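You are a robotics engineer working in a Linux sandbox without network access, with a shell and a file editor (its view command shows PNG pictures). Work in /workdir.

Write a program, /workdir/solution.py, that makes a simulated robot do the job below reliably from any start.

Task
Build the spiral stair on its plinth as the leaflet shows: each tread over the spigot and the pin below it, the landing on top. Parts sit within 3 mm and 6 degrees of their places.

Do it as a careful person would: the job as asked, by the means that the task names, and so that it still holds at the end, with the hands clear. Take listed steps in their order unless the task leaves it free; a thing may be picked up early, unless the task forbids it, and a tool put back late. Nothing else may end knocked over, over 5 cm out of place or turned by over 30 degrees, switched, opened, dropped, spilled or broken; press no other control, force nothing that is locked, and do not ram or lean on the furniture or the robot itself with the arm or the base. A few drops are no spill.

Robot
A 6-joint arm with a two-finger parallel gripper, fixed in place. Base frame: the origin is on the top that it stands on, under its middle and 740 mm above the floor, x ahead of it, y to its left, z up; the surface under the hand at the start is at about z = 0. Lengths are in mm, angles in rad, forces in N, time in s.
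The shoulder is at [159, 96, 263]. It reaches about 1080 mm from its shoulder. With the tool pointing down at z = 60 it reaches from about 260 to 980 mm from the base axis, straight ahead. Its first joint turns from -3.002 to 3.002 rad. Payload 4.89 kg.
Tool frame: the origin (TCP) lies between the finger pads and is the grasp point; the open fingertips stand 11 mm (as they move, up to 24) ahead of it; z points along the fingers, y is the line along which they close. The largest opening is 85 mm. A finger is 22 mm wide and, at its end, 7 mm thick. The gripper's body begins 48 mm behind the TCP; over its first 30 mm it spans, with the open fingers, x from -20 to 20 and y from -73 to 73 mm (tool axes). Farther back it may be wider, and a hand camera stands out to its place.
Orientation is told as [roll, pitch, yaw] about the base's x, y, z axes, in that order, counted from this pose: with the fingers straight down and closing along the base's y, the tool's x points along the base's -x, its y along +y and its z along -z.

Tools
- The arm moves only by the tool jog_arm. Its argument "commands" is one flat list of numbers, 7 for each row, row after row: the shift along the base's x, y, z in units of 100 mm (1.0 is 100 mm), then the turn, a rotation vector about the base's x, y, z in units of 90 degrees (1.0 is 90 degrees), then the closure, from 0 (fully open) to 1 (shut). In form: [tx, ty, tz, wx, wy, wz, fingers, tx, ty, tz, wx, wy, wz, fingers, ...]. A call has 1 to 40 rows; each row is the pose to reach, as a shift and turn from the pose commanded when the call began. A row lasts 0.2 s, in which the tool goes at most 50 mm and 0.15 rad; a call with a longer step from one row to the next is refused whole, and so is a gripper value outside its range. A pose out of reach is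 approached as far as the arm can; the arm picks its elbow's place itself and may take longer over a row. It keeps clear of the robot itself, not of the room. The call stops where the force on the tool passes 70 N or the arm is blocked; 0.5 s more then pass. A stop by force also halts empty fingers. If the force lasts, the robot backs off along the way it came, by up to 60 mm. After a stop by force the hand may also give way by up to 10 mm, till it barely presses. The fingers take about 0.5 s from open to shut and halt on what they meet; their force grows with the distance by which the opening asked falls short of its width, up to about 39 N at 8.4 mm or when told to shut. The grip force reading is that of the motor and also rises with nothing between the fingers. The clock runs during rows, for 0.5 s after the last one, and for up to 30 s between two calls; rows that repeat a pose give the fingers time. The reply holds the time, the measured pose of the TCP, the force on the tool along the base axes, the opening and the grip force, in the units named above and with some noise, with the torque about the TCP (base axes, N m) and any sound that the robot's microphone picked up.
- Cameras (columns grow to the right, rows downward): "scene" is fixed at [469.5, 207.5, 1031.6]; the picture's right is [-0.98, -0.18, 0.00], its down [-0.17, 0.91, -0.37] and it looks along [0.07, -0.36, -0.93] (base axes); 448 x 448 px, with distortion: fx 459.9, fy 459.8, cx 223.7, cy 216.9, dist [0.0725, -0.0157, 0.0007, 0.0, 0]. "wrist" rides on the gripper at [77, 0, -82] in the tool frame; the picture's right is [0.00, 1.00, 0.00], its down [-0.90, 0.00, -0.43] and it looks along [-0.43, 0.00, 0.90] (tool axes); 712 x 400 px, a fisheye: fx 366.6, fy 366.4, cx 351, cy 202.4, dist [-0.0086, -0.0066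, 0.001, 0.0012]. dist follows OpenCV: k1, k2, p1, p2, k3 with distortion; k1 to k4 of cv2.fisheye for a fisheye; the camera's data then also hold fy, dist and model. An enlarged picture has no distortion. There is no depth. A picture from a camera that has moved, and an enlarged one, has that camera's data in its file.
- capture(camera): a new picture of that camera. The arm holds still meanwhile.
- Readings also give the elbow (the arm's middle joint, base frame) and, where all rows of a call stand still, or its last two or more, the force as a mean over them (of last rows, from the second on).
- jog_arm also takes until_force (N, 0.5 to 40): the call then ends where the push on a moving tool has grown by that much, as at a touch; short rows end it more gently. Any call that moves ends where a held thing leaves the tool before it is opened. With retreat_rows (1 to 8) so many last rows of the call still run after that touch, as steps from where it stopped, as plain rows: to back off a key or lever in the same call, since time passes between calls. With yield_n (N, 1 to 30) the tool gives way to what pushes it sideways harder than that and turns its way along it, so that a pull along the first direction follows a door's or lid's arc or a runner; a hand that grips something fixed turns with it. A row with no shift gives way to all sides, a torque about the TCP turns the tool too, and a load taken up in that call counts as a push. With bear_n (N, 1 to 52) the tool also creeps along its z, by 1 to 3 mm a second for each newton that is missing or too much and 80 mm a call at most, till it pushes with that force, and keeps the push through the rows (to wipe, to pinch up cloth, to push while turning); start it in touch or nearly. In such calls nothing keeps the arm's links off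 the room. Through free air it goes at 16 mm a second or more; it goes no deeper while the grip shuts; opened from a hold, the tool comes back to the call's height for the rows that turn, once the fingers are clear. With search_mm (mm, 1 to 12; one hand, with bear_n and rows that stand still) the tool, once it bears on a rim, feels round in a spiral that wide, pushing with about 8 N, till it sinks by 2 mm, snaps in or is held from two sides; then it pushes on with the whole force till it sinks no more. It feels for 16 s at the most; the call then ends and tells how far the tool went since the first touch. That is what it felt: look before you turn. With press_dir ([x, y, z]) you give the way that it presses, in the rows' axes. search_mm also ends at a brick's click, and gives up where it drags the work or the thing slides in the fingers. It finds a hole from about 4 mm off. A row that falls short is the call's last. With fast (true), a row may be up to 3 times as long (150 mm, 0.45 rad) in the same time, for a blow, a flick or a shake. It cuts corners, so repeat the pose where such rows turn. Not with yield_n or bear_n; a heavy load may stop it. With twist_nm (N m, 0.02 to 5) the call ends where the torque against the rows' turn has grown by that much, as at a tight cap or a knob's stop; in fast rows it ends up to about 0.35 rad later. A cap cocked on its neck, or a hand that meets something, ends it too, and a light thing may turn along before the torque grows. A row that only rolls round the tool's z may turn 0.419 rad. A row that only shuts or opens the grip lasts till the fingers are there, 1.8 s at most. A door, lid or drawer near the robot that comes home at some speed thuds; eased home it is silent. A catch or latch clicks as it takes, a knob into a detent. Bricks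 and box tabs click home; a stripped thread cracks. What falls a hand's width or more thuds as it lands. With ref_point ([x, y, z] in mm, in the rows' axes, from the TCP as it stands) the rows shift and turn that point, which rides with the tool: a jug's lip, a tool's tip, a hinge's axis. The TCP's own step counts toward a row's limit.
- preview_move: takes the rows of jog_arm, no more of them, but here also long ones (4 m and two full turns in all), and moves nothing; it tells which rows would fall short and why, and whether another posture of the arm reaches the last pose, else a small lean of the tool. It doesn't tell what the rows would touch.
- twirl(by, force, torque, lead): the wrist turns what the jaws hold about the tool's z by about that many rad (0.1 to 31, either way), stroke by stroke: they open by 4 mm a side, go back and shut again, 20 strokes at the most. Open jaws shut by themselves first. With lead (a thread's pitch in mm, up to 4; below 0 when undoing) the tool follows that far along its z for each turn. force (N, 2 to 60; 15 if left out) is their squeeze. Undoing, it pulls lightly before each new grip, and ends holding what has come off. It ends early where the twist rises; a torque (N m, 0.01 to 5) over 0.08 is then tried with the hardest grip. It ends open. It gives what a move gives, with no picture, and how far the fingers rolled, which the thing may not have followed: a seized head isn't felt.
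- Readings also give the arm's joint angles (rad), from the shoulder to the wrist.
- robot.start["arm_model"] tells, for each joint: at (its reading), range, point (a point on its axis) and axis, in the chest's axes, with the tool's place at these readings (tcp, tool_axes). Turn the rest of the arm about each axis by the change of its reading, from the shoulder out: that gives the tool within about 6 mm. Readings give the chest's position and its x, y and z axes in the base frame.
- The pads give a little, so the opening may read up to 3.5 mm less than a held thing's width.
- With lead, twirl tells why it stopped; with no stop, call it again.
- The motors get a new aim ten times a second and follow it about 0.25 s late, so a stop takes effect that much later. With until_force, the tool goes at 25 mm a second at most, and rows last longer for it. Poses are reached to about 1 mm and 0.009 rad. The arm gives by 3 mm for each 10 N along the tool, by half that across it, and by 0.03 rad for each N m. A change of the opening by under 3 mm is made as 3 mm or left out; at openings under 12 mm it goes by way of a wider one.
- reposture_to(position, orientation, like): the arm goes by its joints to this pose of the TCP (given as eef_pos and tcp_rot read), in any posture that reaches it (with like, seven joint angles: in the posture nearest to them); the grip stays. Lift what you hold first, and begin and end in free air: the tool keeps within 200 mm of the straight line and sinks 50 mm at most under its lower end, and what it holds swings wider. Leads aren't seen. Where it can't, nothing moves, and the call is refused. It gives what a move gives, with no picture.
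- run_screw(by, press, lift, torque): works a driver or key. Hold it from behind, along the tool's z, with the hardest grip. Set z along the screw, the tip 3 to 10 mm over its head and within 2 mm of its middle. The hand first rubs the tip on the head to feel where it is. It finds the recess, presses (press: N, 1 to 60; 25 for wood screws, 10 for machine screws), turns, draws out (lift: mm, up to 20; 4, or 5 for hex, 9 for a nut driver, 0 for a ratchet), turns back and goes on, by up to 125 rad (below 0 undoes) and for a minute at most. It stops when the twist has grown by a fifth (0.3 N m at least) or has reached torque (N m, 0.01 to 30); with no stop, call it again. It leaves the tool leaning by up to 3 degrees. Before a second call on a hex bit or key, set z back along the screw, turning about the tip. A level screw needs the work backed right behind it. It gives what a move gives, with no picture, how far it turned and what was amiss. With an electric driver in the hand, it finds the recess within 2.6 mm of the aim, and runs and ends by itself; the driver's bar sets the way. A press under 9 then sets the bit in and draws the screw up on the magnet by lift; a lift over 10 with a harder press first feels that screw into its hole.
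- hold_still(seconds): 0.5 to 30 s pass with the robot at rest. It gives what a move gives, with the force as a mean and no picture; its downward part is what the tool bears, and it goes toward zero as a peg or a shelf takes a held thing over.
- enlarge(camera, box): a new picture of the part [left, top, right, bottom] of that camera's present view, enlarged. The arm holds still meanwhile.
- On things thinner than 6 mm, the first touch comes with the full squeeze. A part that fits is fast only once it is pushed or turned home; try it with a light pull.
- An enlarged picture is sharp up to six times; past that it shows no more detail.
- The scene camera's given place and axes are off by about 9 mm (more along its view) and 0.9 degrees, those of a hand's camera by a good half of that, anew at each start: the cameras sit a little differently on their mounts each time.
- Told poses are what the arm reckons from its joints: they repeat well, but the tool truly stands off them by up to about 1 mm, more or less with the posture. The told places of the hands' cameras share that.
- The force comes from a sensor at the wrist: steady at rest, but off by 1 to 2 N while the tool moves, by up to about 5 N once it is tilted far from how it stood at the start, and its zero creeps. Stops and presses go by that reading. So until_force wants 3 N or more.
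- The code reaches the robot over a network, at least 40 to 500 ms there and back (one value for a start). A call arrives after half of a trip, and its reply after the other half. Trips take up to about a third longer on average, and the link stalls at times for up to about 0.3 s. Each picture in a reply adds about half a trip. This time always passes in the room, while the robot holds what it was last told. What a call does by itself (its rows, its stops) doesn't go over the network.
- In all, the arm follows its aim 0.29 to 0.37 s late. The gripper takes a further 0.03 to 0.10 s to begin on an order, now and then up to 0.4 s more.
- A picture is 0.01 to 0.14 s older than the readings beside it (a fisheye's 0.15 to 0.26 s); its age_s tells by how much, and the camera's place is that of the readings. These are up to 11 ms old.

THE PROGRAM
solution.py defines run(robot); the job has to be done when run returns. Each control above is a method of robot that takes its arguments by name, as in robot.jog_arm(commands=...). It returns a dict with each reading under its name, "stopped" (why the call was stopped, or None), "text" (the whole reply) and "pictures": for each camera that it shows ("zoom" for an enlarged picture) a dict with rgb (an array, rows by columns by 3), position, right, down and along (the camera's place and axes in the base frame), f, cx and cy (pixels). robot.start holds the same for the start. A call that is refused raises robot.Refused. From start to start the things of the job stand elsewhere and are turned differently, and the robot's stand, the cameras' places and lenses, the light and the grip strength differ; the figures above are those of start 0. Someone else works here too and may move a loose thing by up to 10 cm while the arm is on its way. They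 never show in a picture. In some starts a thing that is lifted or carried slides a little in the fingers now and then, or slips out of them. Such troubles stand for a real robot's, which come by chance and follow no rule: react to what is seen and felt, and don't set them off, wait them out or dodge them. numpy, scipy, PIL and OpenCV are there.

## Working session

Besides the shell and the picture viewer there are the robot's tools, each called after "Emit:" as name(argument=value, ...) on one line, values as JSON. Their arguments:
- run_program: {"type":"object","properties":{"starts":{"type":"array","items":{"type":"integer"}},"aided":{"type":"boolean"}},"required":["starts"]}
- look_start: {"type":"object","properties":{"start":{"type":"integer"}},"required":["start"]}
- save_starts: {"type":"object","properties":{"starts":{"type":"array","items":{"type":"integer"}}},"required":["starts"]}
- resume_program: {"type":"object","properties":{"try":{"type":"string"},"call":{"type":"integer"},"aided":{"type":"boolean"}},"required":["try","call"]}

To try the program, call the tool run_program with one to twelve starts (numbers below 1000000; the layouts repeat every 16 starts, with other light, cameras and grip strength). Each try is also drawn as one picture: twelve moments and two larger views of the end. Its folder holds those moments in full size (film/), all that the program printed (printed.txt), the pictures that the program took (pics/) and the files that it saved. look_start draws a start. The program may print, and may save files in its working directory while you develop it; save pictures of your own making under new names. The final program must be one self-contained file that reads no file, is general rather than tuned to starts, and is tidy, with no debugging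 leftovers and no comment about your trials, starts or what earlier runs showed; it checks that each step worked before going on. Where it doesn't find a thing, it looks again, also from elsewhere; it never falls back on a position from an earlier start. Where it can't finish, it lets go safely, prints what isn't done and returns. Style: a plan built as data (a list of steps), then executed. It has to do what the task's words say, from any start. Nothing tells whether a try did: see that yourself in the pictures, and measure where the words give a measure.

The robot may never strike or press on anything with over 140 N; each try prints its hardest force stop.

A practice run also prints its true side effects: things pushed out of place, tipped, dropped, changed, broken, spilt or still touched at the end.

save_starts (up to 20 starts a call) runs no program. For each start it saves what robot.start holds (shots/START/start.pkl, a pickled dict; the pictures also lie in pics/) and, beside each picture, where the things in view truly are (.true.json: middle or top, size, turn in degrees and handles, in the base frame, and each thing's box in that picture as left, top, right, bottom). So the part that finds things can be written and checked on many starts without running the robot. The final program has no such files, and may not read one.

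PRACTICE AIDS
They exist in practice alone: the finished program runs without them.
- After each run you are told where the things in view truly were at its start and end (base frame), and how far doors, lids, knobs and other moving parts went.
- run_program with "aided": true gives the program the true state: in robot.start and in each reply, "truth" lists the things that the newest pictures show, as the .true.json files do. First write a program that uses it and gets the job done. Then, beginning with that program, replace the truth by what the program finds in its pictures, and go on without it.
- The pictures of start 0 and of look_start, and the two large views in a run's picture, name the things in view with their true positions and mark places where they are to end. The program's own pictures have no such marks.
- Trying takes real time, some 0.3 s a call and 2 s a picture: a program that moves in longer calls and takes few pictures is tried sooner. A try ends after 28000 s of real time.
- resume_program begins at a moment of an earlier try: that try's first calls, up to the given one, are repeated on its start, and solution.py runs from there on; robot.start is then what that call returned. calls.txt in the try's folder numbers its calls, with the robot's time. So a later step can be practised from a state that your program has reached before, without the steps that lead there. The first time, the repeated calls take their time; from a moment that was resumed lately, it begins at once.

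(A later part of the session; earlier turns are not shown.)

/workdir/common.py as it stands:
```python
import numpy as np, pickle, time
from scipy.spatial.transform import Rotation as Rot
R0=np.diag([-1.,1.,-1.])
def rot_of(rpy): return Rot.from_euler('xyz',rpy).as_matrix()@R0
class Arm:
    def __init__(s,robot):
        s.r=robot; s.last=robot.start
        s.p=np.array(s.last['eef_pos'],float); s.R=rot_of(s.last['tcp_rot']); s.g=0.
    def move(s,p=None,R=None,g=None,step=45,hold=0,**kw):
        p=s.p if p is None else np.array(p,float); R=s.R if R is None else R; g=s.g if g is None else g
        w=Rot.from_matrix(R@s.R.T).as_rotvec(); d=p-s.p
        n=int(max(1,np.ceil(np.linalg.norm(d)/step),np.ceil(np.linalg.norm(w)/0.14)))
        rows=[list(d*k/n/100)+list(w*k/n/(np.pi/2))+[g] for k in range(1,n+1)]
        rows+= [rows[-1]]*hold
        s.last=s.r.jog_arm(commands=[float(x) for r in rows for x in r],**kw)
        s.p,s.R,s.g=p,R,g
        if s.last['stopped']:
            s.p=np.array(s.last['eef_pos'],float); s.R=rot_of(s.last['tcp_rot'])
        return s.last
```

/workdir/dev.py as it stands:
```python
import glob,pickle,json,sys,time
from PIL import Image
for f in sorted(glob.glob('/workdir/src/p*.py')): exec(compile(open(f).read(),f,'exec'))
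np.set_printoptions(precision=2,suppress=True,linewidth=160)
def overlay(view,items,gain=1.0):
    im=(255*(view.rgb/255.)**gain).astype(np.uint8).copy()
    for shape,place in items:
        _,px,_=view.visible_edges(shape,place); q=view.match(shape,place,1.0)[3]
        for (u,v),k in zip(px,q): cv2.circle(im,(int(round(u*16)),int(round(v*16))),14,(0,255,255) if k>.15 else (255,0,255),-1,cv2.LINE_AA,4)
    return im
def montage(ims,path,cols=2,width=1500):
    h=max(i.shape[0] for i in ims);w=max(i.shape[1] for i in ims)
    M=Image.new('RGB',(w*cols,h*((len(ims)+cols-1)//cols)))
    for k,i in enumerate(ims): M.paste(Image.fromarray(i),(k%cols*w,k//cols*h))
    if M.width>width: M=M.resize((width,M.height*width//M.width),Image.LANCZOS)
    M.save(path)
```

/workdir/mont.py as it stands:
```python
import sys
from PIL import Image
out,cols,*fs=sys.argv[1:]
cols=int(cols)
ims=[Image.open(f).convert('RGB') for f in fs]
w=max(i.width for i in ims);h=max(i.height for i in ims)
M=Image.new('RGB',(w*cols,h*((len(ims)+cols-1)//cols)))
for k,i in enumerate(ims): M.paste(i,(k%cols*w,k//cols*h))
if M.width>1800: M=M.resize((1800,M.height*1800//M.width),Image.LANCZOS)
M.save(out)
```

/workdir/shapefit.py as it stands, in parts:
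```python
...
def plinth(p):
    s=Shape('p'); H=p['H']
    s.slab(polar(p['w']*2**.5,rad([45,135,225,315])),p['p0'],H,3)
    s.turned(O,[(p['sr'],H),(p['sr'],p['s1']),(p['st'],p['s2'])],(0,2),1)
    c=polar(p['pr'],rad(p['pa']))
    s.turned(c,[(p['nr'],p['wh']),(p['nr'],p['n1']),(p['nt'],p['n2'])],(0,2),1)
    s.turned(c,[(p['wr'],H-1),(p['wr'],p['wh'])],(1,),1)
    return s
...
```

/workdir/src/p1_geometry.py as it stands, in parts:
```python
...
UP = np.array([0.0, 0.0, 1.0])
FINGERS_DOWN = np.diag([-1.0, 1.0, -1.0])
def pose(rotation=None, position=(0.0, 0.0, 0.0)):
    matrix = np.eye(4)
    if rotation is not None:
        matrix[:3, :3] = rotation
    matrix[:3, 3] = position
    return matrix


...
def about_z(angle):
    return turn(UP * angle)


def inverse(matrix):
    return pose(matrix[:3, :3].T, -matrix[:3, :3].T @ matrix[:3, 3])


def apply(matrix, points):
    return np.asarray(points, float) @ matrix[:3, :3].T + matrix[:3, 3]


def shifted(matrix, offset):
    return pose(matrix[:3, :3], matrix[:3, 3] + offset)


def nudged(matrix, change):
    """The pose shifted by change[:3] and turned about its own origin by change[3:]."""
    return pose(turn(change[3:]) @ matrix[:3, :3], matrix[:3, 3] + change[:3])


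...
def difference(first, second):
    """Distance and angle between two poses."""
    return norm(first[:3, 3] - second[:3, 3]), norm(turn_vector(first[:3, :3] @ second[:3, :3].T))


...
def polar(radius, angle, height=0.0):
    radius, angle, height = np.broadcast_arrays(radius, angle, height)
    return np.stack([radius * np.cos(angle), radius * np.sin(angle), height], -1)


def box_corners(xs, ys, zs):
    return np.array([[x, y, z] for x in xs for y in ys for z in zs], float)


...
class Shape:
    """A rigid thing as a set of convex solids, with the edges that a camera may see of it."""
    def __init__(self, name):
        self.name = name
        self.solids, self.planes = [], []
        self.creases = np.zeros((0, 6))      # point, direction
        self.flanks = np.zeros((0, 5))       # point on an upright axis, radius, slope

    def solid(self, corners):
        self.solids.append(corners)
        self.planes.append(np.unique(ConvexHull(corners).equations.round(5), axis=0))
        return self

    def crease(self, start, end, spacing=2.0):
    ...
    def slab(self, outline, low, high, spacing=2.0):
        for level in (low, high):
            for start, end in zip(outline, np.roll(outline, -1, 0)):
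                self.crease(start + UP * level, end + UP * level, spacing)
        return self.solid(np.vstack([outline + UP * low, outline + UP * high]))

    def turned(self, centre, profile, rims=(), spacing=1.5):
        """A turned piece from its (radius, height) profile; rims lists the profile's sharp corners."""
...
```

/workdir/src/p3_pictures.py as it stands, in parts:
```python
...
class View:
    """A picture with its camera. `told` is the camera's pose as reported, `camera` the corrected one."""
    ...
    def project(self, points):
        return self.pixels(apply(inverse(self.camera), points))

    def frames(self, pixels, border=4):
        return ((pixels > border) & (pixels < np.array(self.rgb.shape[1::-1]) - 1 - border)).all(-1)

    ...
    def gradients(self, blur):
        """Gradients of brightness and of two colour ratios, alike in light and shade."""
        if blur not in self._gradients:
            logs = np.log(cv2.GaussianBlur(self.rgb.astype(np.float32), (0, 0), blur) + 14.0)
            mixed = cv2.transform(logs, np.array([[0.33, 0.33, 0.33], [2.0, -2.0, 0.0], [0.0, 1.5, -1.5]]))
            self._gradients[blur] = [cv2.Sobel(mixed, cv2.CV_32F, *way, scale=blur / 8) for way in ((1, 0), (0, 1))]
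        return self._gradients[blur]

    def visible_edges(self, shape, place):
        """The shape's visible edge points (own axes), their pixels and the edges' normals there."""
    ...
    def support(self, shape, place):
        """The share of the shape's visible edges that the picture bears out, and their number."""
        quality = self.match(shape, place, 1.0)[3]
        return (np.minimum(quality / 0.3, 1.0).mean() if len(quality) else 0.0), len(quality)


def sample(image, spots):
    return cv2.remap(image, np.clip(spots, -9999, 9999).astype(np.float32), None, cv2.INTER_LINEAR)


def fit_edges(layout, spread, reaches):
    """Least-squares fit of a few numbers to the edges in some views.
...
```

View /workdir/pics/a.png

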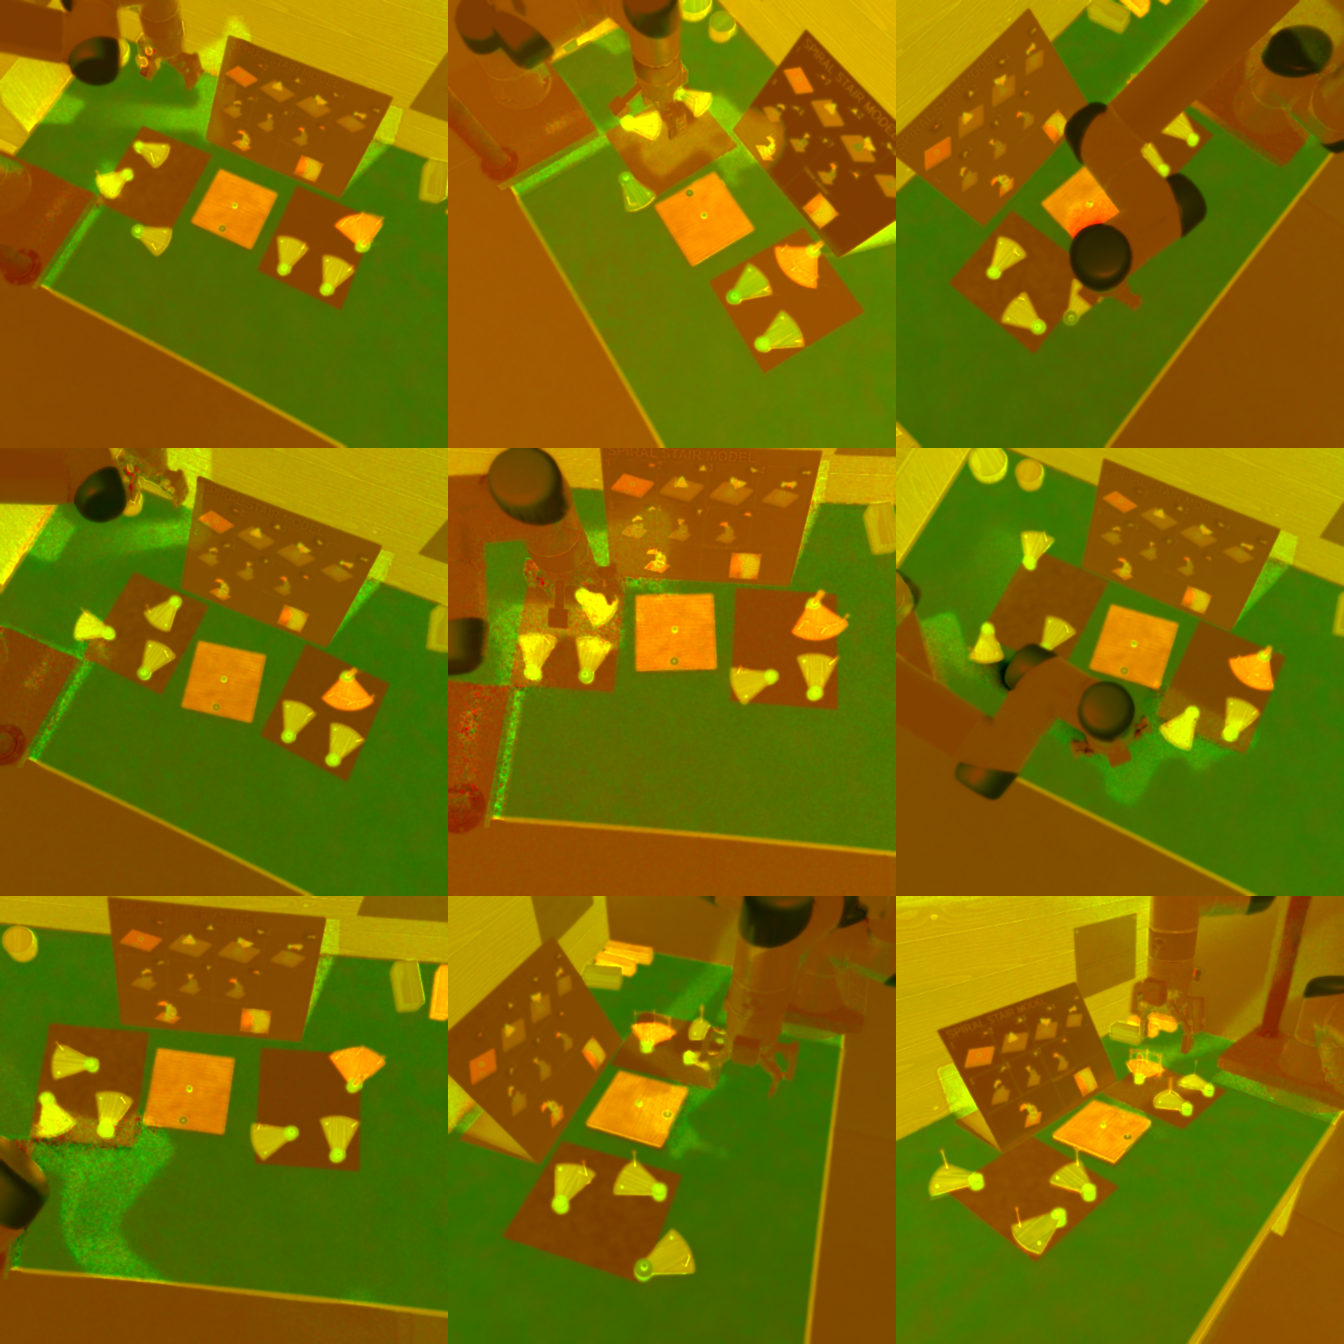

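```bash
cd /workdir; cat common.py > solution.py; cat >> solution.py <<'E'
def run(robot):
    a=Arm(robot); out=[]
    def SZ(P,h):
        s=robot.start['pictures']['scene']; P=np.array(P)-s['position']; uu=s['cx']+s['f']*(P@s['right'])/(P@s['along']); v=s['cy']+s['f']*(P@s['down'])/(P@s['along'])
        r=robot.enlarge(camera='scene',box=[max(0,int(uu-h)),max(0,int(v-h)),min(447,int(uu+h)),min(447,int(v+h))]); out.append(('s',{k:v for k,v in a.last.items() if k!='pictures'},r['pictures']['zoom']))
    def pv(p,R,tag):
        w=Rot.from_matrix(R@a.R.T).as_rotvec(); d=np.array(p)-a.p
        r=robot.preview_move(commands=[float(x) for x in list((d+[0,0,100])/100)+list(w/(np.pi/2))+[.4]+list(d/100)+list(w/(np.pi/2))+[.4]]); print(tag,p,'|',r['text'][:420])
    SZ([0,0,100],90)
    a.move([700,-100,250],g=.45,hold=3)
    for y in (2.2,.65,-.9):
        a.move(R=rot_of([0,0,y])); SZ(a.p+a.R@[20,0,-60],65)
    a.move([350,-200,200],rot_of([0,0,0]))
    a.move([300,-200,200],rot_of([0,0,1.2])); print(a.last['joint angles'])
    for p in ([203,-152,38],[202,-94,38]):
        for t in (0,.2,.35,.5): pv(p,rot_of([0,-t,1.3]),t)
    for r in (230,245,255,265): pv([60+r*.7,-r*.714,38],rot_of([0,0,1]),r)
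    for y in (2.3,-1.,-1.7): pv([60+270*.7,-270*.714,38],rot_of([0,0,y]),y)
    for r in (900,915,925,937): pv([60+r,0,70],rot_of([0,0,1]),r)
    pv([997,0,70],rot_of([0,-.12,0]),'lean')
    pv([265,0,60],rot_of([0,0,0]),'ahead')
    pickle.dump(out,open('out.pkl','wb'))
E
```

```text
(no output)
```

Emit:
run_program(starts=[14])

```text
start 14: the program ran to its end; ended at 23 s after 31 calls; force stops 0; side effects: none; picture: runs/006_start14/film.png
truly, at the start (base frame, mm): stair plinth middle [516.0, -322.0, 17.0], turned -173.0 degrees; stair tread middle [819.0, -205.0, 46.0], turned -4.0 degrees; stair tread middle [696.0, -237.0, 46.0], turned -96.0 degrees; stair tread middle [845.0, -433.0, 46.0], turned -52.0 degrees; stair tread middle [323.0, -237.0, 46.0], turned -85.0 degrees; stair tread middle [202.0, -237.0, 46.0], turned -92.0 degrees; stair landing middle [235.0, -414.0, 52.0], turned 180.0 degrees; tread board middle [755.0, -310.0, 4.0], turned 180.0 degrees; landing board middle [265.0, -310.0, 4.0], turned 180.0 degrees; leaflet middle [510.0, -550.0, 133.0], turned 180.0 degrees
truly, at the end (base frame, mm): stair plinth middle [516.0, -322.0, 17.0], turned -173.0 degrees; stair tread middle [819.0, -205.0, 46.0], turned -4.0 degrees; stair tread middle [696.0, -237.0, 46.0], turned -96.0 degrees; stair tread middle [845.0, -433.0, 46.0], turned -52.0 degrees; stair tread middle [323.0, -237.0, 46.0], turned -85.0 degrees; stair tread middle [202.0, -237.0, 46.0], turned -92.0 degrees; stair landing middle [235.0, -414.0, 52.0], turned 180.0 degrees; landing board middle [265.0, -310.0, 4.0], turned 180.0 degrees; leaflet middle [510.0, -550.0, 133.0], turned 180.0 degrees
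d meet the robot's body; short by 22.0 mm and 0.07 rad; no clear posture reaches the last pose from here; it does with the tool turned by [0.122, 0.436, 0.244] rad about the base axes)
230 [221.0, -164.22, 38] | would fall short: row 1, 2 (row 1: the arm would meet the robot's body; short by 7.0 mm and 0.017 rad; another posture of the arm reaches the last pose)
245 [231.5, -174.92999999999998, 38] | would fall short: row 2 (row 2: the arm would meet the robot's body; short by 95.0 mm and 0.0 rad; another posture of the arm reaches the last pose)
255 [238.5, -182.07, 38] | would fall short: row 2 (row 2: the arm would meet the robot's body; short by 81.0 mm and 0.0 rad; no clear posture reaches the last pose from here; it does with the tool turned by [-0.14, -0.227, 0.0] rad about the base axes)
265 [245.5, -189.20999999999998, 38] | would fall short: row 2 (row 2: the arm would meet the robot's body; short by 62.0 mm and 0.0 rad; no clear posture reaches the last pose from here; it does with the tool turned by [-0.14, -0.227, 0.0] rad about the base axes)
2.3 [249.0, -192.78, 38] | would fall short: row 1, 2 (row 1: joint 6 at its end (1 is at the shoulder); short by 35.0 mm and 0.471 rad; another posture of the arm reaches the last pose)
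-1.0 [249.0, -192.78, 38] | would fall short: row 2 (row 2: the arm would meet the robot's body; short by 46.0 mm and 0.0 rad; no clear posture reaches the last pose from here; it does with the tool turned by [-0.14, 0.227, 0.0] rad about the base axes)
-1.7 [249.0, -192.78, 38] | would fall short: row 2 (row 2: the arm would meet the robot's body; short by 46.0 mm and 0.0 rad; no clear posture reaches the last pose from here; it does with the tool turned by [0.035, 0.262, 0.0] rad about the base axes)
900 [960, 0, 70] | every row is in reach
915 [975, 0, 70] | every row is in reach
925 [985, 0, 70] | would fall short: row 1, 2 (row 1: joint 3 at its end (1 is at the shoulder); short by 12.0 mm and 0.0 rad; another posture of the arm reaches the last pose)
937 [997, 0, 70] | would fall short: row 1, 2 (row 1: joint 3 at its end (1 is at the shoulder); short by 24.0 mm and 0.0 rad; no clear posture reaches the last pose from here; it does with the tool turned by [-0.279, -0.436, 0.0] rad about the base axes)
lean [997, 0, 70] | every row is in reach
ahead [265, 0, 60] | would fall short: row 1, 2 (row 1: the arm would meet the robot's body; short by 22.0 mm and 0.122 rad; another posture of the arm reaches the last pose)
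```

```bash
cd /workdir; d=$(ls -d runs/*|tail -1); head -14 $d/printed.txt; python mont.py pics/a.png 2 $d/pics/*zoom.png
```

```text
[-1.143, -0.342, 0.0, 2.515, 2.175, 1.566, -2.346]
0 [203, -152, 38] | would fall short: row 1, 2 (row 1: the arm would meet the robot's body; short by 25.0 mm and 0.017 rad; no clear posture reaches the last pose from here; it does with the tool turned by [-0.122, 0.227, 0.0] rad about the base axes)
0.2 [203, -152, 38] | would fall short: row 2 (row 2: the arm would meet the robot's body; short by 86.0 mm and 0.0 rad; no clear posture reaches the last pose from here; it does with the tool turned by [0.07, 0.244, 0.052] rad about the base axes)
0.35 [203, -152, 38] | would fall short: row 2 (row 2: the arm would meet the robot's body; short by 49.0 mm and 0.0 rad; no clear posture reaches the last pose from here; it does with the tool turned by [-0.262, 0.436, 0.122] rad about the base axes)
0.5 [203, -152, 38] | would fall short: row 2 (row 2: the arm would meet the robot's body; short by 52.0 mm and 0.0 rad; no clear posture reaches the last pose from here; it does with the tool turned by [-0.262, 0.419, 0.175] rad about the base axes)
0 [202, -94, 38] | would fall short: row 1, 2 (row 1: the arm would meet the robot's body; short by 53.0 mm and 0.017 rad; no clear posture reaches the last pose from here; it does with the tool turned by [-0.122, 0.227, 0.0] rad about the base axes)
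0.2 [202, -94, 38] | would fall short: row 1, 2 (row 1: the arm would meet the robot's body; short by 30.0 mm and 0.035 rad; no clear posture reaches the last pose from here; it does with the tool turned by [-0.262, 0.454, 0.07] rad about the base axes)
0.35 [202, -94, 38] | would fall short: row 1, 2 (row 1: the arm would meet the robot's body; short by 28.0 mm and 0.07 rad; no clear posture reaches the last pose from here; it does with the tool turned by [0.14, 0.471, 0.175] rad about the base axes)
0.5 [202, -94, 38] | would fall short: row 1, 2 (row 1: the arm would meet the robot's body; short by 22.0 mm and 0.07 rad; no clear posture reaches the last pose from here; it does with the tool turned by [0.122, 0.436, 0.244] rad about the base axes)
230 [221.0, -164.22, 38] | would fall short: row 1, 2 (row 1: the arm would meet the robot's body; short by 7.0 mm and 0.017 rad; another posture of the arm reaches the last pose)
245 [231.5, -174.92999999999998, 38] | would fall short: row 2 (row 2: the arm would meet the robot's body; short by 95.0 mm and 0.0 rad; another posture of the arm reaches the last pose)
255 [238.5, -182.07, 38] | would fall short: row 2 (row 2: the arm would meet the robot's body; short by 81.0 mm and 0.0 rad; no clear posture reaches the last pose from here; it does with the tool turned by [-0.14, -0.227, 0.0] rad about the base axes)
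265 [245.5, -189.20999999999998, 38] | would fall short: row 2 (row 2: the arm would meet the robot's body; short by 62.0 mm and 0.0 rad; no clear posture reaches the last pose from here; it does with the tool turned by [-0.14, -0.227, 0.0] rad about the base axes)
2.3 [249.0, -192.78, 38] | would fall short: row 1, 2 (row 1: joint 6 at its end (1 is at the shoulder); short by 35.0 mm and 0.471 rad; another posture of the arm reaches the last pose)
```

View /workdir/pics/a.png

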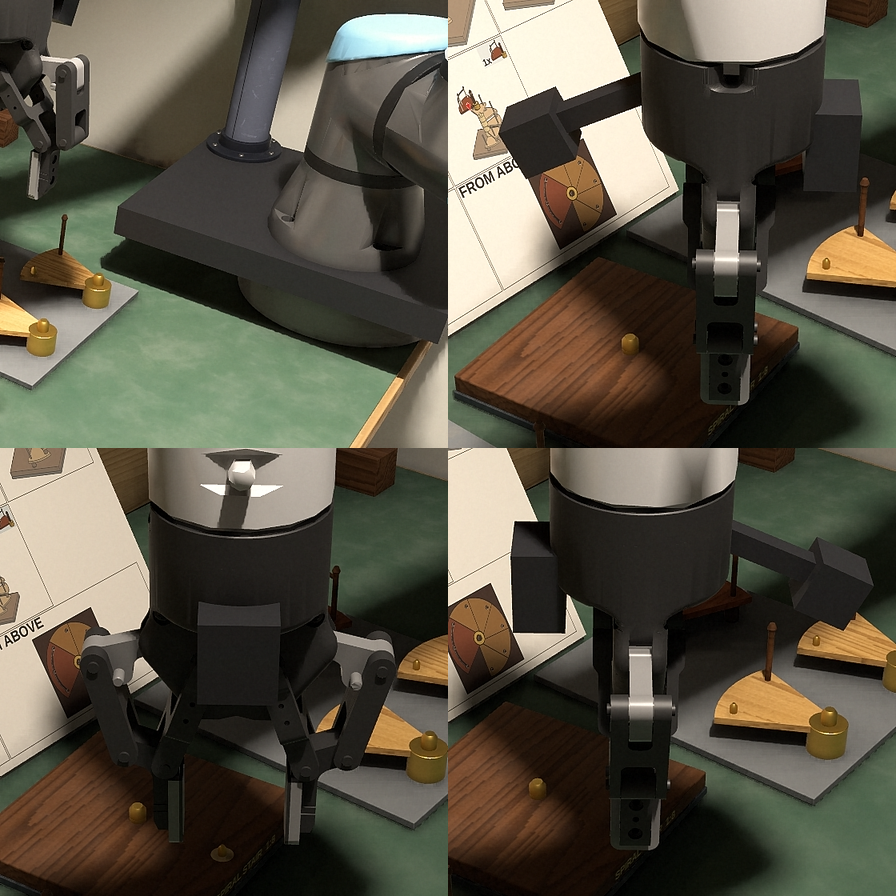

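```bash
cd /workdir; python - <<'E'
s=open('src/p1_geometry.py').read()
s=s.replace('''        self.solids, self.planes = [], []
''','''        self.planes = []                     # per solid, its bounding planes
        self.wire = np.zeros((0, 3))         # points along the solids' edges
''')
s=s.replace('''        self.solids.append(corners)
        self.planes.append(np.unique(ConvexHull(corners).equations.round(5), axis=0))
        return self
''','''        hull = ConvexHull(corners)
        self.planes.append(np.unique(hull.equations.round(5), axis=0))
        pairs = {tuple(sorted(pair)) for face in hull.simplices for pair in combinations(face, 2)}
        wire = np.vstack([self.wire, corners] + [
            np.linspace(corners[a], corners[b], int(norm(corners[a] - corners[b]) / 4) + 2) for a, b in pairs])
        self.wire = wire[np.unique((wire / 3).round(), axis=0, return_index=True)[1]]
        self.low, self.high = self.wire.min(0), self.wire.max(0)
        self.middle = (self.low + self.high) / 2
        self.radius = norm(self.wire - self.middle, axis=1).max()
        return self
''')
s+='''
    def holds(self, points, margin):
        """Whether any of the points lies in the shape, grown by the margin."""
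        points = points[((points > self.low - margin - 1) & (points < self.high + margin + 1)).all(1)]
        return len(points) > 0 and any(((points @ planes[:, :3].T + planes[:, 3]).max(1) < margin).any()
                                       for planes in self.planes)


def clash(first, first_place, second, second_place, margin):
    """Whether two shapes come nearer to each other than the margin."""
    between = inverse(first_place) @ second_place
    if norm(apply(between, second.middle) - first.middle) > first.radius + second.radius + margin:
        return False
    return first.holds(apply(between, second.wire), margin) or second.holds(apply(inverse(between), first.wire), margin)
'''
open('src/p1_geometry.py','w').write(s)
E
cat > src/p0_head.py <<'E'
"""Builds the model spiral stair: five treads and the landing, each over the spigot and the pin below it.

Things are found by colour, then measured by fitting their shapes to the edges in enlarged pictures.
Lengths are in mm and angles in rad; a pose is a 4 x 4 matrix, in the base frame unless said otherwise.
"""
import copy
from functools import lru_cache
from itertools import combinations, product

import cv2
import numpy as np
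from numpy.linalg import norm
from scipy.spatial import ConvexHull
from scipy.spatial.transform import Rotation
E
cat > src/p2_kit.py <<'E'
# ---------------------------------------------------------------- the kit and the hand

RISE = 24.0                                  # height of a hub
PIN_RADIUS = 72.0                            # pins and feet stand this far from the stair's axis
STEP_ANGLE = np.radians(45.0)                # from a tread's foot to its pin
PLINTH_TOP = 22.0
PLINTH_PIN_ANGLE = np.radians(-2.5)
SPIGOT_HEIGHT = 12.0
BOARD_TOP = 8.0                              # the parts are laid out on boards, or lie beside them
AXIS = np.zeros(3)


def add_spigot_and_pin(shape, level, pin_angle):
    shape.turned(AXIS, [(5.9, level), (5.9, level + 8.7), (3.8, level + SPIGOT_HEIGHT)], (0, 2), 1.2)
    return shape.turned(polar(PIN_RADIUS, pin_angle), [(2.9, level), (2.9, level + 5.2), (1.2, level + 7.8)], (0, 2), 1.0)


def stair_part(name, last_angle, balusters):
    """Hub, plate, foot and balusters. The origin is under the hub; angles are in degrees here."""
    shape = Shape(name).turned(AXIS, [(14.85, 0.0), (14.85, RISE)], (0, 1))
    rim = polar(86.0, np.radians(np.linspace(-29.0, last_angle, 9)))
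    shape.face = np.vstack([polar(13.3, np.radians(-58.3)), rim, polar(13.3, np.radians(last_angle + 29.3))])
    shape.slab(shape.face, 18.0, 23.7)
    shape.turned(polar(PIN_RADIUS, -STEP_ANGLE / 2), [(6.7, 0.0), (6.7, 18.0)], (0,))
    for post in polar(PIN_RADIUS, np.radians(balusters)):
        shape.turned(post, [(2.3, 23.7), (2.3, 68.0)], (0,))
        shape.turned(post, [(2.3, 68.0), (3.6, 71.0), (2.0, 75.0)], (2,), 1.0)
    return shape


def make_tread():
    return add_spigot_and_pin(stair_part("tread", 29.0, [-22.5]), RISE, STEP_ANGLE / 2)


def make_landing():
    shape = stair_part("landing", 64.0, [-22.5, 17.75, 58.0])
    shape.turned(AXIS, [(6.8, RISE), (6.8, 68.2), (3.8, 72.0)], (0,))
    shape.turned(AXIS, [(3.8, 72.0), (7.5, 79.2), (3.1, 87.0)], (2,))
    rail = polar(PIN_RADIUS, np.radians(np.linspace(-22.5, 58.0, 5)), 66.0)
    for ends in zip(rail, rail[1:]):
        shape.solid(np.vstack([end + box_corners((-2, 2), (-2, 2), (-2, 2)) for end in ends]))
    return shape


def make_plinth():
    shape = Shape("plinth")
    shape.face = polar(88.9 * np.sqrt(2), np.radians([45, 135, 225, 315]))
    shape.slab(shape.face, 7.8, PLINTH_TOP - 0.8, 4.0).solid(box_corners((-88, 88), (-88, 88), (0, 7)))
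    shape.turned(polar(PIN_RADIUS, PLINTH_PIN_ANGLE), [(8.2, PLINTH_TOP - 1), (8.2, PLINTH_TOP + 0.1)], (1,), 0.7)
    return add_spigot_and_pin(shape, PLINTH_TOP, PLINTH_PIN_ANGLE)


TREAD, LANDING, PLINTH = make_tread(), make_landing(), make_plinth()
# The leaflet stands on a sloping card; its origin is the middle of the lower edge, with x pointing backward.
LEAFLET_SLOPE = np.array([193.0, 0.0, 265.0])
LEAFLET = Shape("leaflet").solid(np.vstack([box_corners((0, 193), (-210, 210), (0,)),
                                            box_corners((193,), (-210, 210), (265,))]))
ROBOT_PLATE = Shape("robot's plate").solid(box_corners((-110, 140), (-245, 110), (68, 100)))


def seat(level):
    """The place of the stair's part number `level`, from 0, in the plinth's axes."""
    return pose(about_z(PLINTH_PIN_ANGLE + (level + 0.5) * STEP_ANGLE), UP * (PLINTH_TOP + level * RISE))


def fingertip(opening):
    """How far the fingertips stand ahead of the TCP."""
    return np.interp(opening, [0, 17, 34, 51, 68, 85], [24.0, 24.5, 23.5, 21.0, 17.0, 11.0])


@lru_cache(maxsize=None)
def hand_shape(opening):
    """The gripper with its camera and the wrist's last link, in tool axes."""
    shape, inner, tip = Shape("hand"), opening / 2, fingertip(opening)
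    outer = 62 + opening / 8
    pieces = [(11, [(inner, tip), (inner + 7, tip), (inner + 8, tip - 38), (inner, tip - 38)]),
              (14, [(inner + 3, tip - 20), (inner + 12, tip - 20), (inner + 28, tip - 46), (inner + 3, tip - 50)]),
              (20, [(inner + 2, tip - 40), (inner + 28, tip - 46), (outer, -58), (outer, -80), (10, -80), (10, -60)])]
    for side, (half_width, outline) in product((-1, 1), pieces):
        shape.solid(np.array([[x, side * y, z] for x in (-half_width, half_width) for y, z in outline], float))
    shape.solid(box_corners((-20, 20), (-40, 40), (-80, -48)))
    shape.solid(box_corners((-58, 60), (-18, 18), (-130, -80)))
    shape.solid(box_corners((60, 100), (-14, 14), (-115, -76)))
    return shape.turned(AXIS, [(52, -300), (52, -190), (39, -76)])
E
cat >> src/p3_pictures.py <<'E'


def refine(view, shape, place, spread=(5, 5, 5, 0.1, 0.1, 0.1), reach=4.0):
    """The pose near `place` that fits the picture best; its edges may start up to `reach` mm off."""
    per_mm = view.focal / norm(apply(place, shape.middle) - view.camera[:3, 3])
    reaches = np.geomspace(max(reach * per_mm, 3.0), 2.0, 7)
    return nudged(place, fit_edges(lambda change: [(view, shape, nudged(place, change))], spread, reaches))


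def search(view, shape, places, span):
    """Slides the shape's edges over the picture by up to `span` mm, from each pose. Best poses first."""
    distance = apply(inverse(view.camera) @ places[0], shape.middle)[2]
    cell = max(1, round(1.5 * view.focal / distance))
    steps = int(span * view.focal / distance / cell) + 1
    by_x, by_y = view.gradients(1.8)
    xx, xy, yy = (by_x ** 2).sum(2), (by_x * by_y).sum(2), (by_y ** 2).sum(2)
    across = [np.sqrt(abs(xx * c * c + 2 * xy * c * s + yy * s * s))
              for c, s, _ in polar(1.0, np.arange(12) * np.pi / 12).tolist()]
    responses = []
    for way in range(12):
        strength = np.maximum(across[way] - 1.5 * across[way - 6] - 0.015, 0.0)
        pooled = cv2.dilate(strength / (strength + 0.06), np.ones((cell + 1 | 1,) * 2))[::cell, ::cell]
        responses.append(np.pad(cv2.GaussianBlur(pooled, (0, 0), 0.8), steps + 1))
    windows = np.lib.stride_tricks.sliding_window_view(np.array(responses), (2 * steps + 1,) * 2, (1, 2))
    results = []
    for place in places:
        _, pixels, normals = view.visible_edges(shape, place)
        ways = np.round(np.arctan2(normals[:, 1], normals[:, 0]) * 12 / np.pi).astype(int) % 12
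        columns, rows = np.round(pixels / cell).astype(int).T + 1
        scores = windows[ways, rows, columns].sum(0) / (len(pixels) + 60)
        shift = (np.array(np.unravel_index(scores.argmax(), scores.shape))[::-1] - steps) * cell
        middle = apply(place, shape.middle)
        sight = middle + view.camera[:3, :2] @ shift * distance / view.focal - view.camera[:3, 3]
        level = np.clip((middle[2] - view.camera[2, 3]) / min(sight[2], -1.0), 0.85, 1.15)
        results.append((scores.max(), shifted(place, view.camera[:3, 3] + level * sight - middle)))
    return [place for _, place in sorted(results, key=lambda result: -result[0])]


def locate(view, shape, places, span, tries=3, spread=(5, 5, 5, 0.1, 0.1, 0.1)):
    """The best fitting pose from the given guesses, and the share of its edges that the picture bears out."""
    best = places[0], 0.0
    for place in search(view, shape, places, span)[:tries]:
        for _ in range(2):
            place = refine(view, shape, place, spread)
            share, count = view.support(shape, place)
            if count >= 60 and share > best[1]:
                best = place, share
            if not 0.3 < share < 0.8:
                break
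        if best[1] >= 0.8:
            break
    return best


def spun(shape, place, angles):
    """The pose turned about the vertical through the shape's middle by each of the angles."""
    middle = apply(place, shape.middle)
    return [pose(about_z(angle), middle) @ shifted(place, -middle) for angle in angles]


def sightings(view, shape, count):
    """Upright poses at which a patch of wood colour has the shape's outline, with scores, best first."""
    cell, size = 5.0, 460
    ground = np.dstack([*np.meshgrid(*[(np.arange(size) - size / 2) * cell] * 2), np.full((size, size), 26.0)])
    pixels = view.project(ground)
    logs = np.log(cv2.GaussianBlur(view.rgb.astype(np.float32), (0, 0), 0.7) + 6.0)
    warmth = sample(logs @ np.float32([1.0, -1.0, 0.0] if shape is PLINTH else [1.0, -0.5, -0.5]), pixels)
    framed = view.frames(pixels, 1).astype(np.float32)
    half = int(shape.radius / cell) + 5
    middle = shape.middle * [1, 1, 0]
    angles = np.radians(np.arange(0, 90, 5) if shape is PLINTH else np.arange(0, 360, 12))
    scores = []
    for angle in angles:
        inside = np.zeros((2 * half + 1,) * 2, np.float32)
        for outline in (shape.face, polar(15.0, np.arange(12) * np.pi / 6)):
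            corners = ((outline - middle) @ about_z(angle).T)[:, :2] / cell * 0.95 + half
            cv2.fillPoly(inside, [np.round(corners * 16).astype(np.int32)], 1.0, shift=4)
        means, variance, seen = [], 0.004, 1.0
        for area in (inside, cv2.dilate(inside, np.ones((7, 7))) - inside):
            share, first, second = (cv2.filter2D(framed * warmth ** power, -1, area / area.sum()) for power in range(3))
            share = np.maximum(share, 0.05)
            means.append(first / share)
            variance, seen = variance + abs(second / share - means[-1] ** 2), seen * share
        scores.append((means[0] - means[1]) / np.sqrt(variance) * seen)
    best, which = np.max(scores, 0), np.argmax(scores, 0)
    found = []
    for _ in range(count):
        row, column = np.unravel_index(best.argmax(), best.shape)
        rotation = about_z(angles[which[row, column]])
        height = 0.0 if shape is PLINTH else BOARD_TOP / 2
        found.append((best[row, column], pose(rotation, [*ground[row, column, :2], height] - rotation @ middle)))
        cv2.circle(best, (int(column), int(row)), 12, 0.0, -1)
    return found


def find_leaflet(views, plinth):
    """The pose near the plinth at which the leaflet's sloping face covers most white and has least beside it."""
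    def on_face(ups, sides):
        return np.array([up * LEAFLET_SLOPE + [0, side, 0] for up in ups for side in sides])

    inside = on_face((0.04, 0.3, 0.6, 0.95), np.linspace(-197, 197, 7))
    outside = np.vstack([on_face((0.04, 0.3, 0.6, 0.95), (-225, 225)), on_face((-0.05, 1.06), np.linspace(-197, 197, 7))])
    whites = [cv2.GaussianBlur(cv2.morphologyEx(np.sqrt(view.rgb.min(2).astype(np.float32)), cv2.MORPH_CLOSE,
                                                np.ones((15, 15))), (0, 0), 3) for view in views]
    offsets = box_corners(np.arange(40, 340, 12), np.arange(-204, 205, 12), (0,))
    best = -np.inf, None
    for angle in np.radians(np.arange(0, 360, 3)):
        facing = pose(about_z(angle), plinth[:3, 3])
        scores = sum(sign * sample(white, view.project(apply(facing, offsets[:, None] + points))).mean(1)
                     for view, white in zip(views, whites) for sign, points in ((1, inside), (-0.8, outside)))
        if scores.max() > best[0]:
            best = scores.max(), facing @ pose(None, offsets[scores.argmax()])
    return best[1]
E
cat >> dev.py <<'E'
def true_pose(t):
    off={'stair tread':[35.5,0,0],'stair landing':[35.5,17.8,0],'stair plinth':[0,0,0],'leaflet':[96.5,0,0]}[t['name']]
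    R=about_z(np.radians(t['yaw']+{'stair plinth':-90,'leaflet':90}.get(t['name'],0)))
    return pose(R,np.array([*t['centre'][:2],t['foot_top_z'][0]])-R@off)
E
cat > t1.py <<'E'
from dev import *
ims=[]
for s in range(16):
    d=pickle.load(open(f'shots/{s}/start.pkl','rb')); v=View(d['pictures']['scene']); t0=time.time()
    T=json.load(open(f'shots/{s}/pics/000_scene.true.json'))['things']
    o=f'{s}'
    for sh,n in((PLINTH,2),(TREAD,8),(LANDING,2)):
        S=sightings(v,sh,n); o+=' | '
        if sh is PLINTH: P=S[0][1]
        for sc,p in S:
            e=min((norm(apply(p,sh.middle)-apply(true_pose(t),sh.middle)),difference(p,true_pose(t))[1]) for t in T if t['name']=='stair '+sh.name)
            o+=f'{sc:.1f}'+(f'({e[0]:.0f},{np.degrees(e[1]):.0f}) ' if e[0]<50 else 'x ')
    L=find_leaflet([v],P)
    print(o,L[:2,3].round(),[np.round(difference(L,true_pose(t)),2) for t in T if t['name']=='leaflet'],round(time.time()-t0,1))
    if s in(0,4,5,8,10,14):
        im=v.rgb.copy()
        for sh,p in((LEAFLET,L),(ROBOT_PLATE,np.eye(4))):
            for u in v.project(apply(p,sh.wire[::3])): cv2.circle(im,tuple(np.round(u).astype(int).tolist()),0,(255,0,255))
        ims.append(im)
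o=pickle.load(open('runs/006_start14/out.pkl','rb'))
for _,r,p in o[1:4]:
    v=View(p); T=pose(Rotation.from_euler('xyz',r['tcp_rot']).as_matrix()@FINGERS_DOWN,r['eef_pos']); im=(255*(v.rgb/255)**.6).astype(np.uint8)
    for u in v.project(apply(T,hand_shape(47).wire)): cv2.circle(im,tuple(np.round(u).astype(int).tolist()),0,(255,0,255))
    ims.append(im)
montage(ims,'pics/a.png',3)
E
python t1.py
```

```text
0 | 4.2(21,89) 0.8x  | 3.0(19,4) 3.0(11,1) 2.7(11,4) 2.6(20,3) 2.5(22,4) 1.6x 1.4x 1.3x  | 2.9(16,2) 1.6x  [ 467. -423.] [array([44.01,  0.28])] 5.3
1 | 3.7(8,90) 0.8x  | 3.1(12,1) 2.7(7,0) 2.7(12,0) 2.7(6,3) 1.5x 1.4(8,2) 1.3x 1.3x  | 1.6x 1.4x  [ 545. -457.] [array([58.36,  0.52])] 5.3
2 | 3.0(11,90) 0.9x  | 3.0(10,2) 2.8(18,3) 2.7(8,4) 2.5(18,4) 2.4(11,4) 1.5x 1.5x 1.4x  | 2.7(19,4) 1.7x  [453. 125.] [array([540.27,   2.79])] 5.4
3 | 3.5(7,180) 0.8x  | 2.9(12,4) 2.6(14,2) 2.6(14,7) 2.5(11,7) 2.5(10,2) 1.6x 1.5x 1.4x  | 2.9(16,0) 1.9x  [ 436. -586.] [array([30.09,  0.05])] 5.5
4 | 2.8(18,87) 0.8x  | 2.4(18,6) 2.1(17,1) 2.1(24,5) 2.0(16,6) 1.6x 1.6(23,4) 1.5x 1.4x  | 3.3(15,1) 1.7x  [ 482. -519.] [array([60.52,  0.73])] 5.2
5 | 1.3(8,2) 0.8x  | 3.1(13,5) 2.7(14,3) 2.5(11,3) 1.4x 1.3(21,20) 1.3x 1.3(25,141) 1.2x  | 1.5x 1.4x  [ 488. -327.] [] 4.8
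6 | 3.5(22,179) 0.7x  | 2.9(17,1) 2.7(19,6) 2.6(26,2) 2.6(20,4) 2.6(22,3) 1.6x 1.4x 1.3x  | 3.3(20,2) 1.6x  [ -40. -439.] [array([503.69,   2.83])] 5.0
7 | 3.1(33,1) 0.8x  | 2.9(36,1) 2.7(35,1) 2.6(35,4) 2.5(30,6) 2.2(37,7) 1.6x 1.5x 1.3x  | 2.9(33,1) 1.6x  [ 588. -350.] [array([106.62,   0.26])] 5.2
8 | 2.6(21,176) 0.8x  | 3.0(20,3) 2.6(22,2) 2.0(28,6) 2.0(24,10) 2.0(22,0) 1.5x 1.4x 1.4x  | 2.9(22,5) 1.6x  [ 433. -610.] [array([38.32,  0.05])] 5.3
9 | 3.8(14,89) 0.9x  | 3.2(18,1) 3.0(18,1) 2.8(20,4) 2.7(19,6) 2.4(16,6) 1.6x 1.4x 1.3x  | 2.7(13,2) 1.6x  [ 518. -407.] [array([47.18,  0.  ])] 5.4
10 | 2.8(20,87) 1.1x  | 2.8(16,5) 2.7(15,5) 2.4(17,3) 2.2(19,1) 1.7(28,117) 1.5x 1.4x 1.3x  | 2.9(21,3) 1.6x  [ 56. 793.] [] 5.1
11 | 2.5(13,178) 0.7x  | 2.9(12,0) 2.8(14,3) 2.7(15,3) 2.5(13,5) 1.8(16,6) 1.7x 1.4x 1.2x  | 2.8(10,4) 1.7x  [ 418. -568.] [] 5.2
12 | 2.5(19,88) 1.3x  | 2.7(9,4) 2.5(10,0) 2.4(4,4) 1.6x 1.5x 1.5x 1.4(20,104) 1.2x  | 2.4(20,2) 1.6x  [ 474. -488.] [] 5.1
13 | 3.1(23,178) 0.8x  | 2.8(23,2) 2.8(19,6) 2.7(18,6) 2.6(19,7) 2.1(21,1) 1.7x 1.4x 1.1x  | 3.2(24,1) 1.5x  [744. -46.] [array([43.6 ,  0.21])] 5.3
14 | 1.7(7,87) 0.9x  | 1.8(20,4) 1.7(35,8) 1.7(14,0) 1.5(14,8) 1.5x 1.3x 1.3x 1.2x  | 1.6x 1.5x  [ 496. -460.] [array([15.74,  0.1 ])] 5.2
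15 | 3.8(10,2) 0.9x  | 3.0(4,3) 2.9(8,1) 2.7(6,6) 2.4(6,3) 2.0(11,4) 1.7x 1.4x 1.3x  | 3.3(10,2) 1.6x  [ 323. -300.] [] 5.3
```

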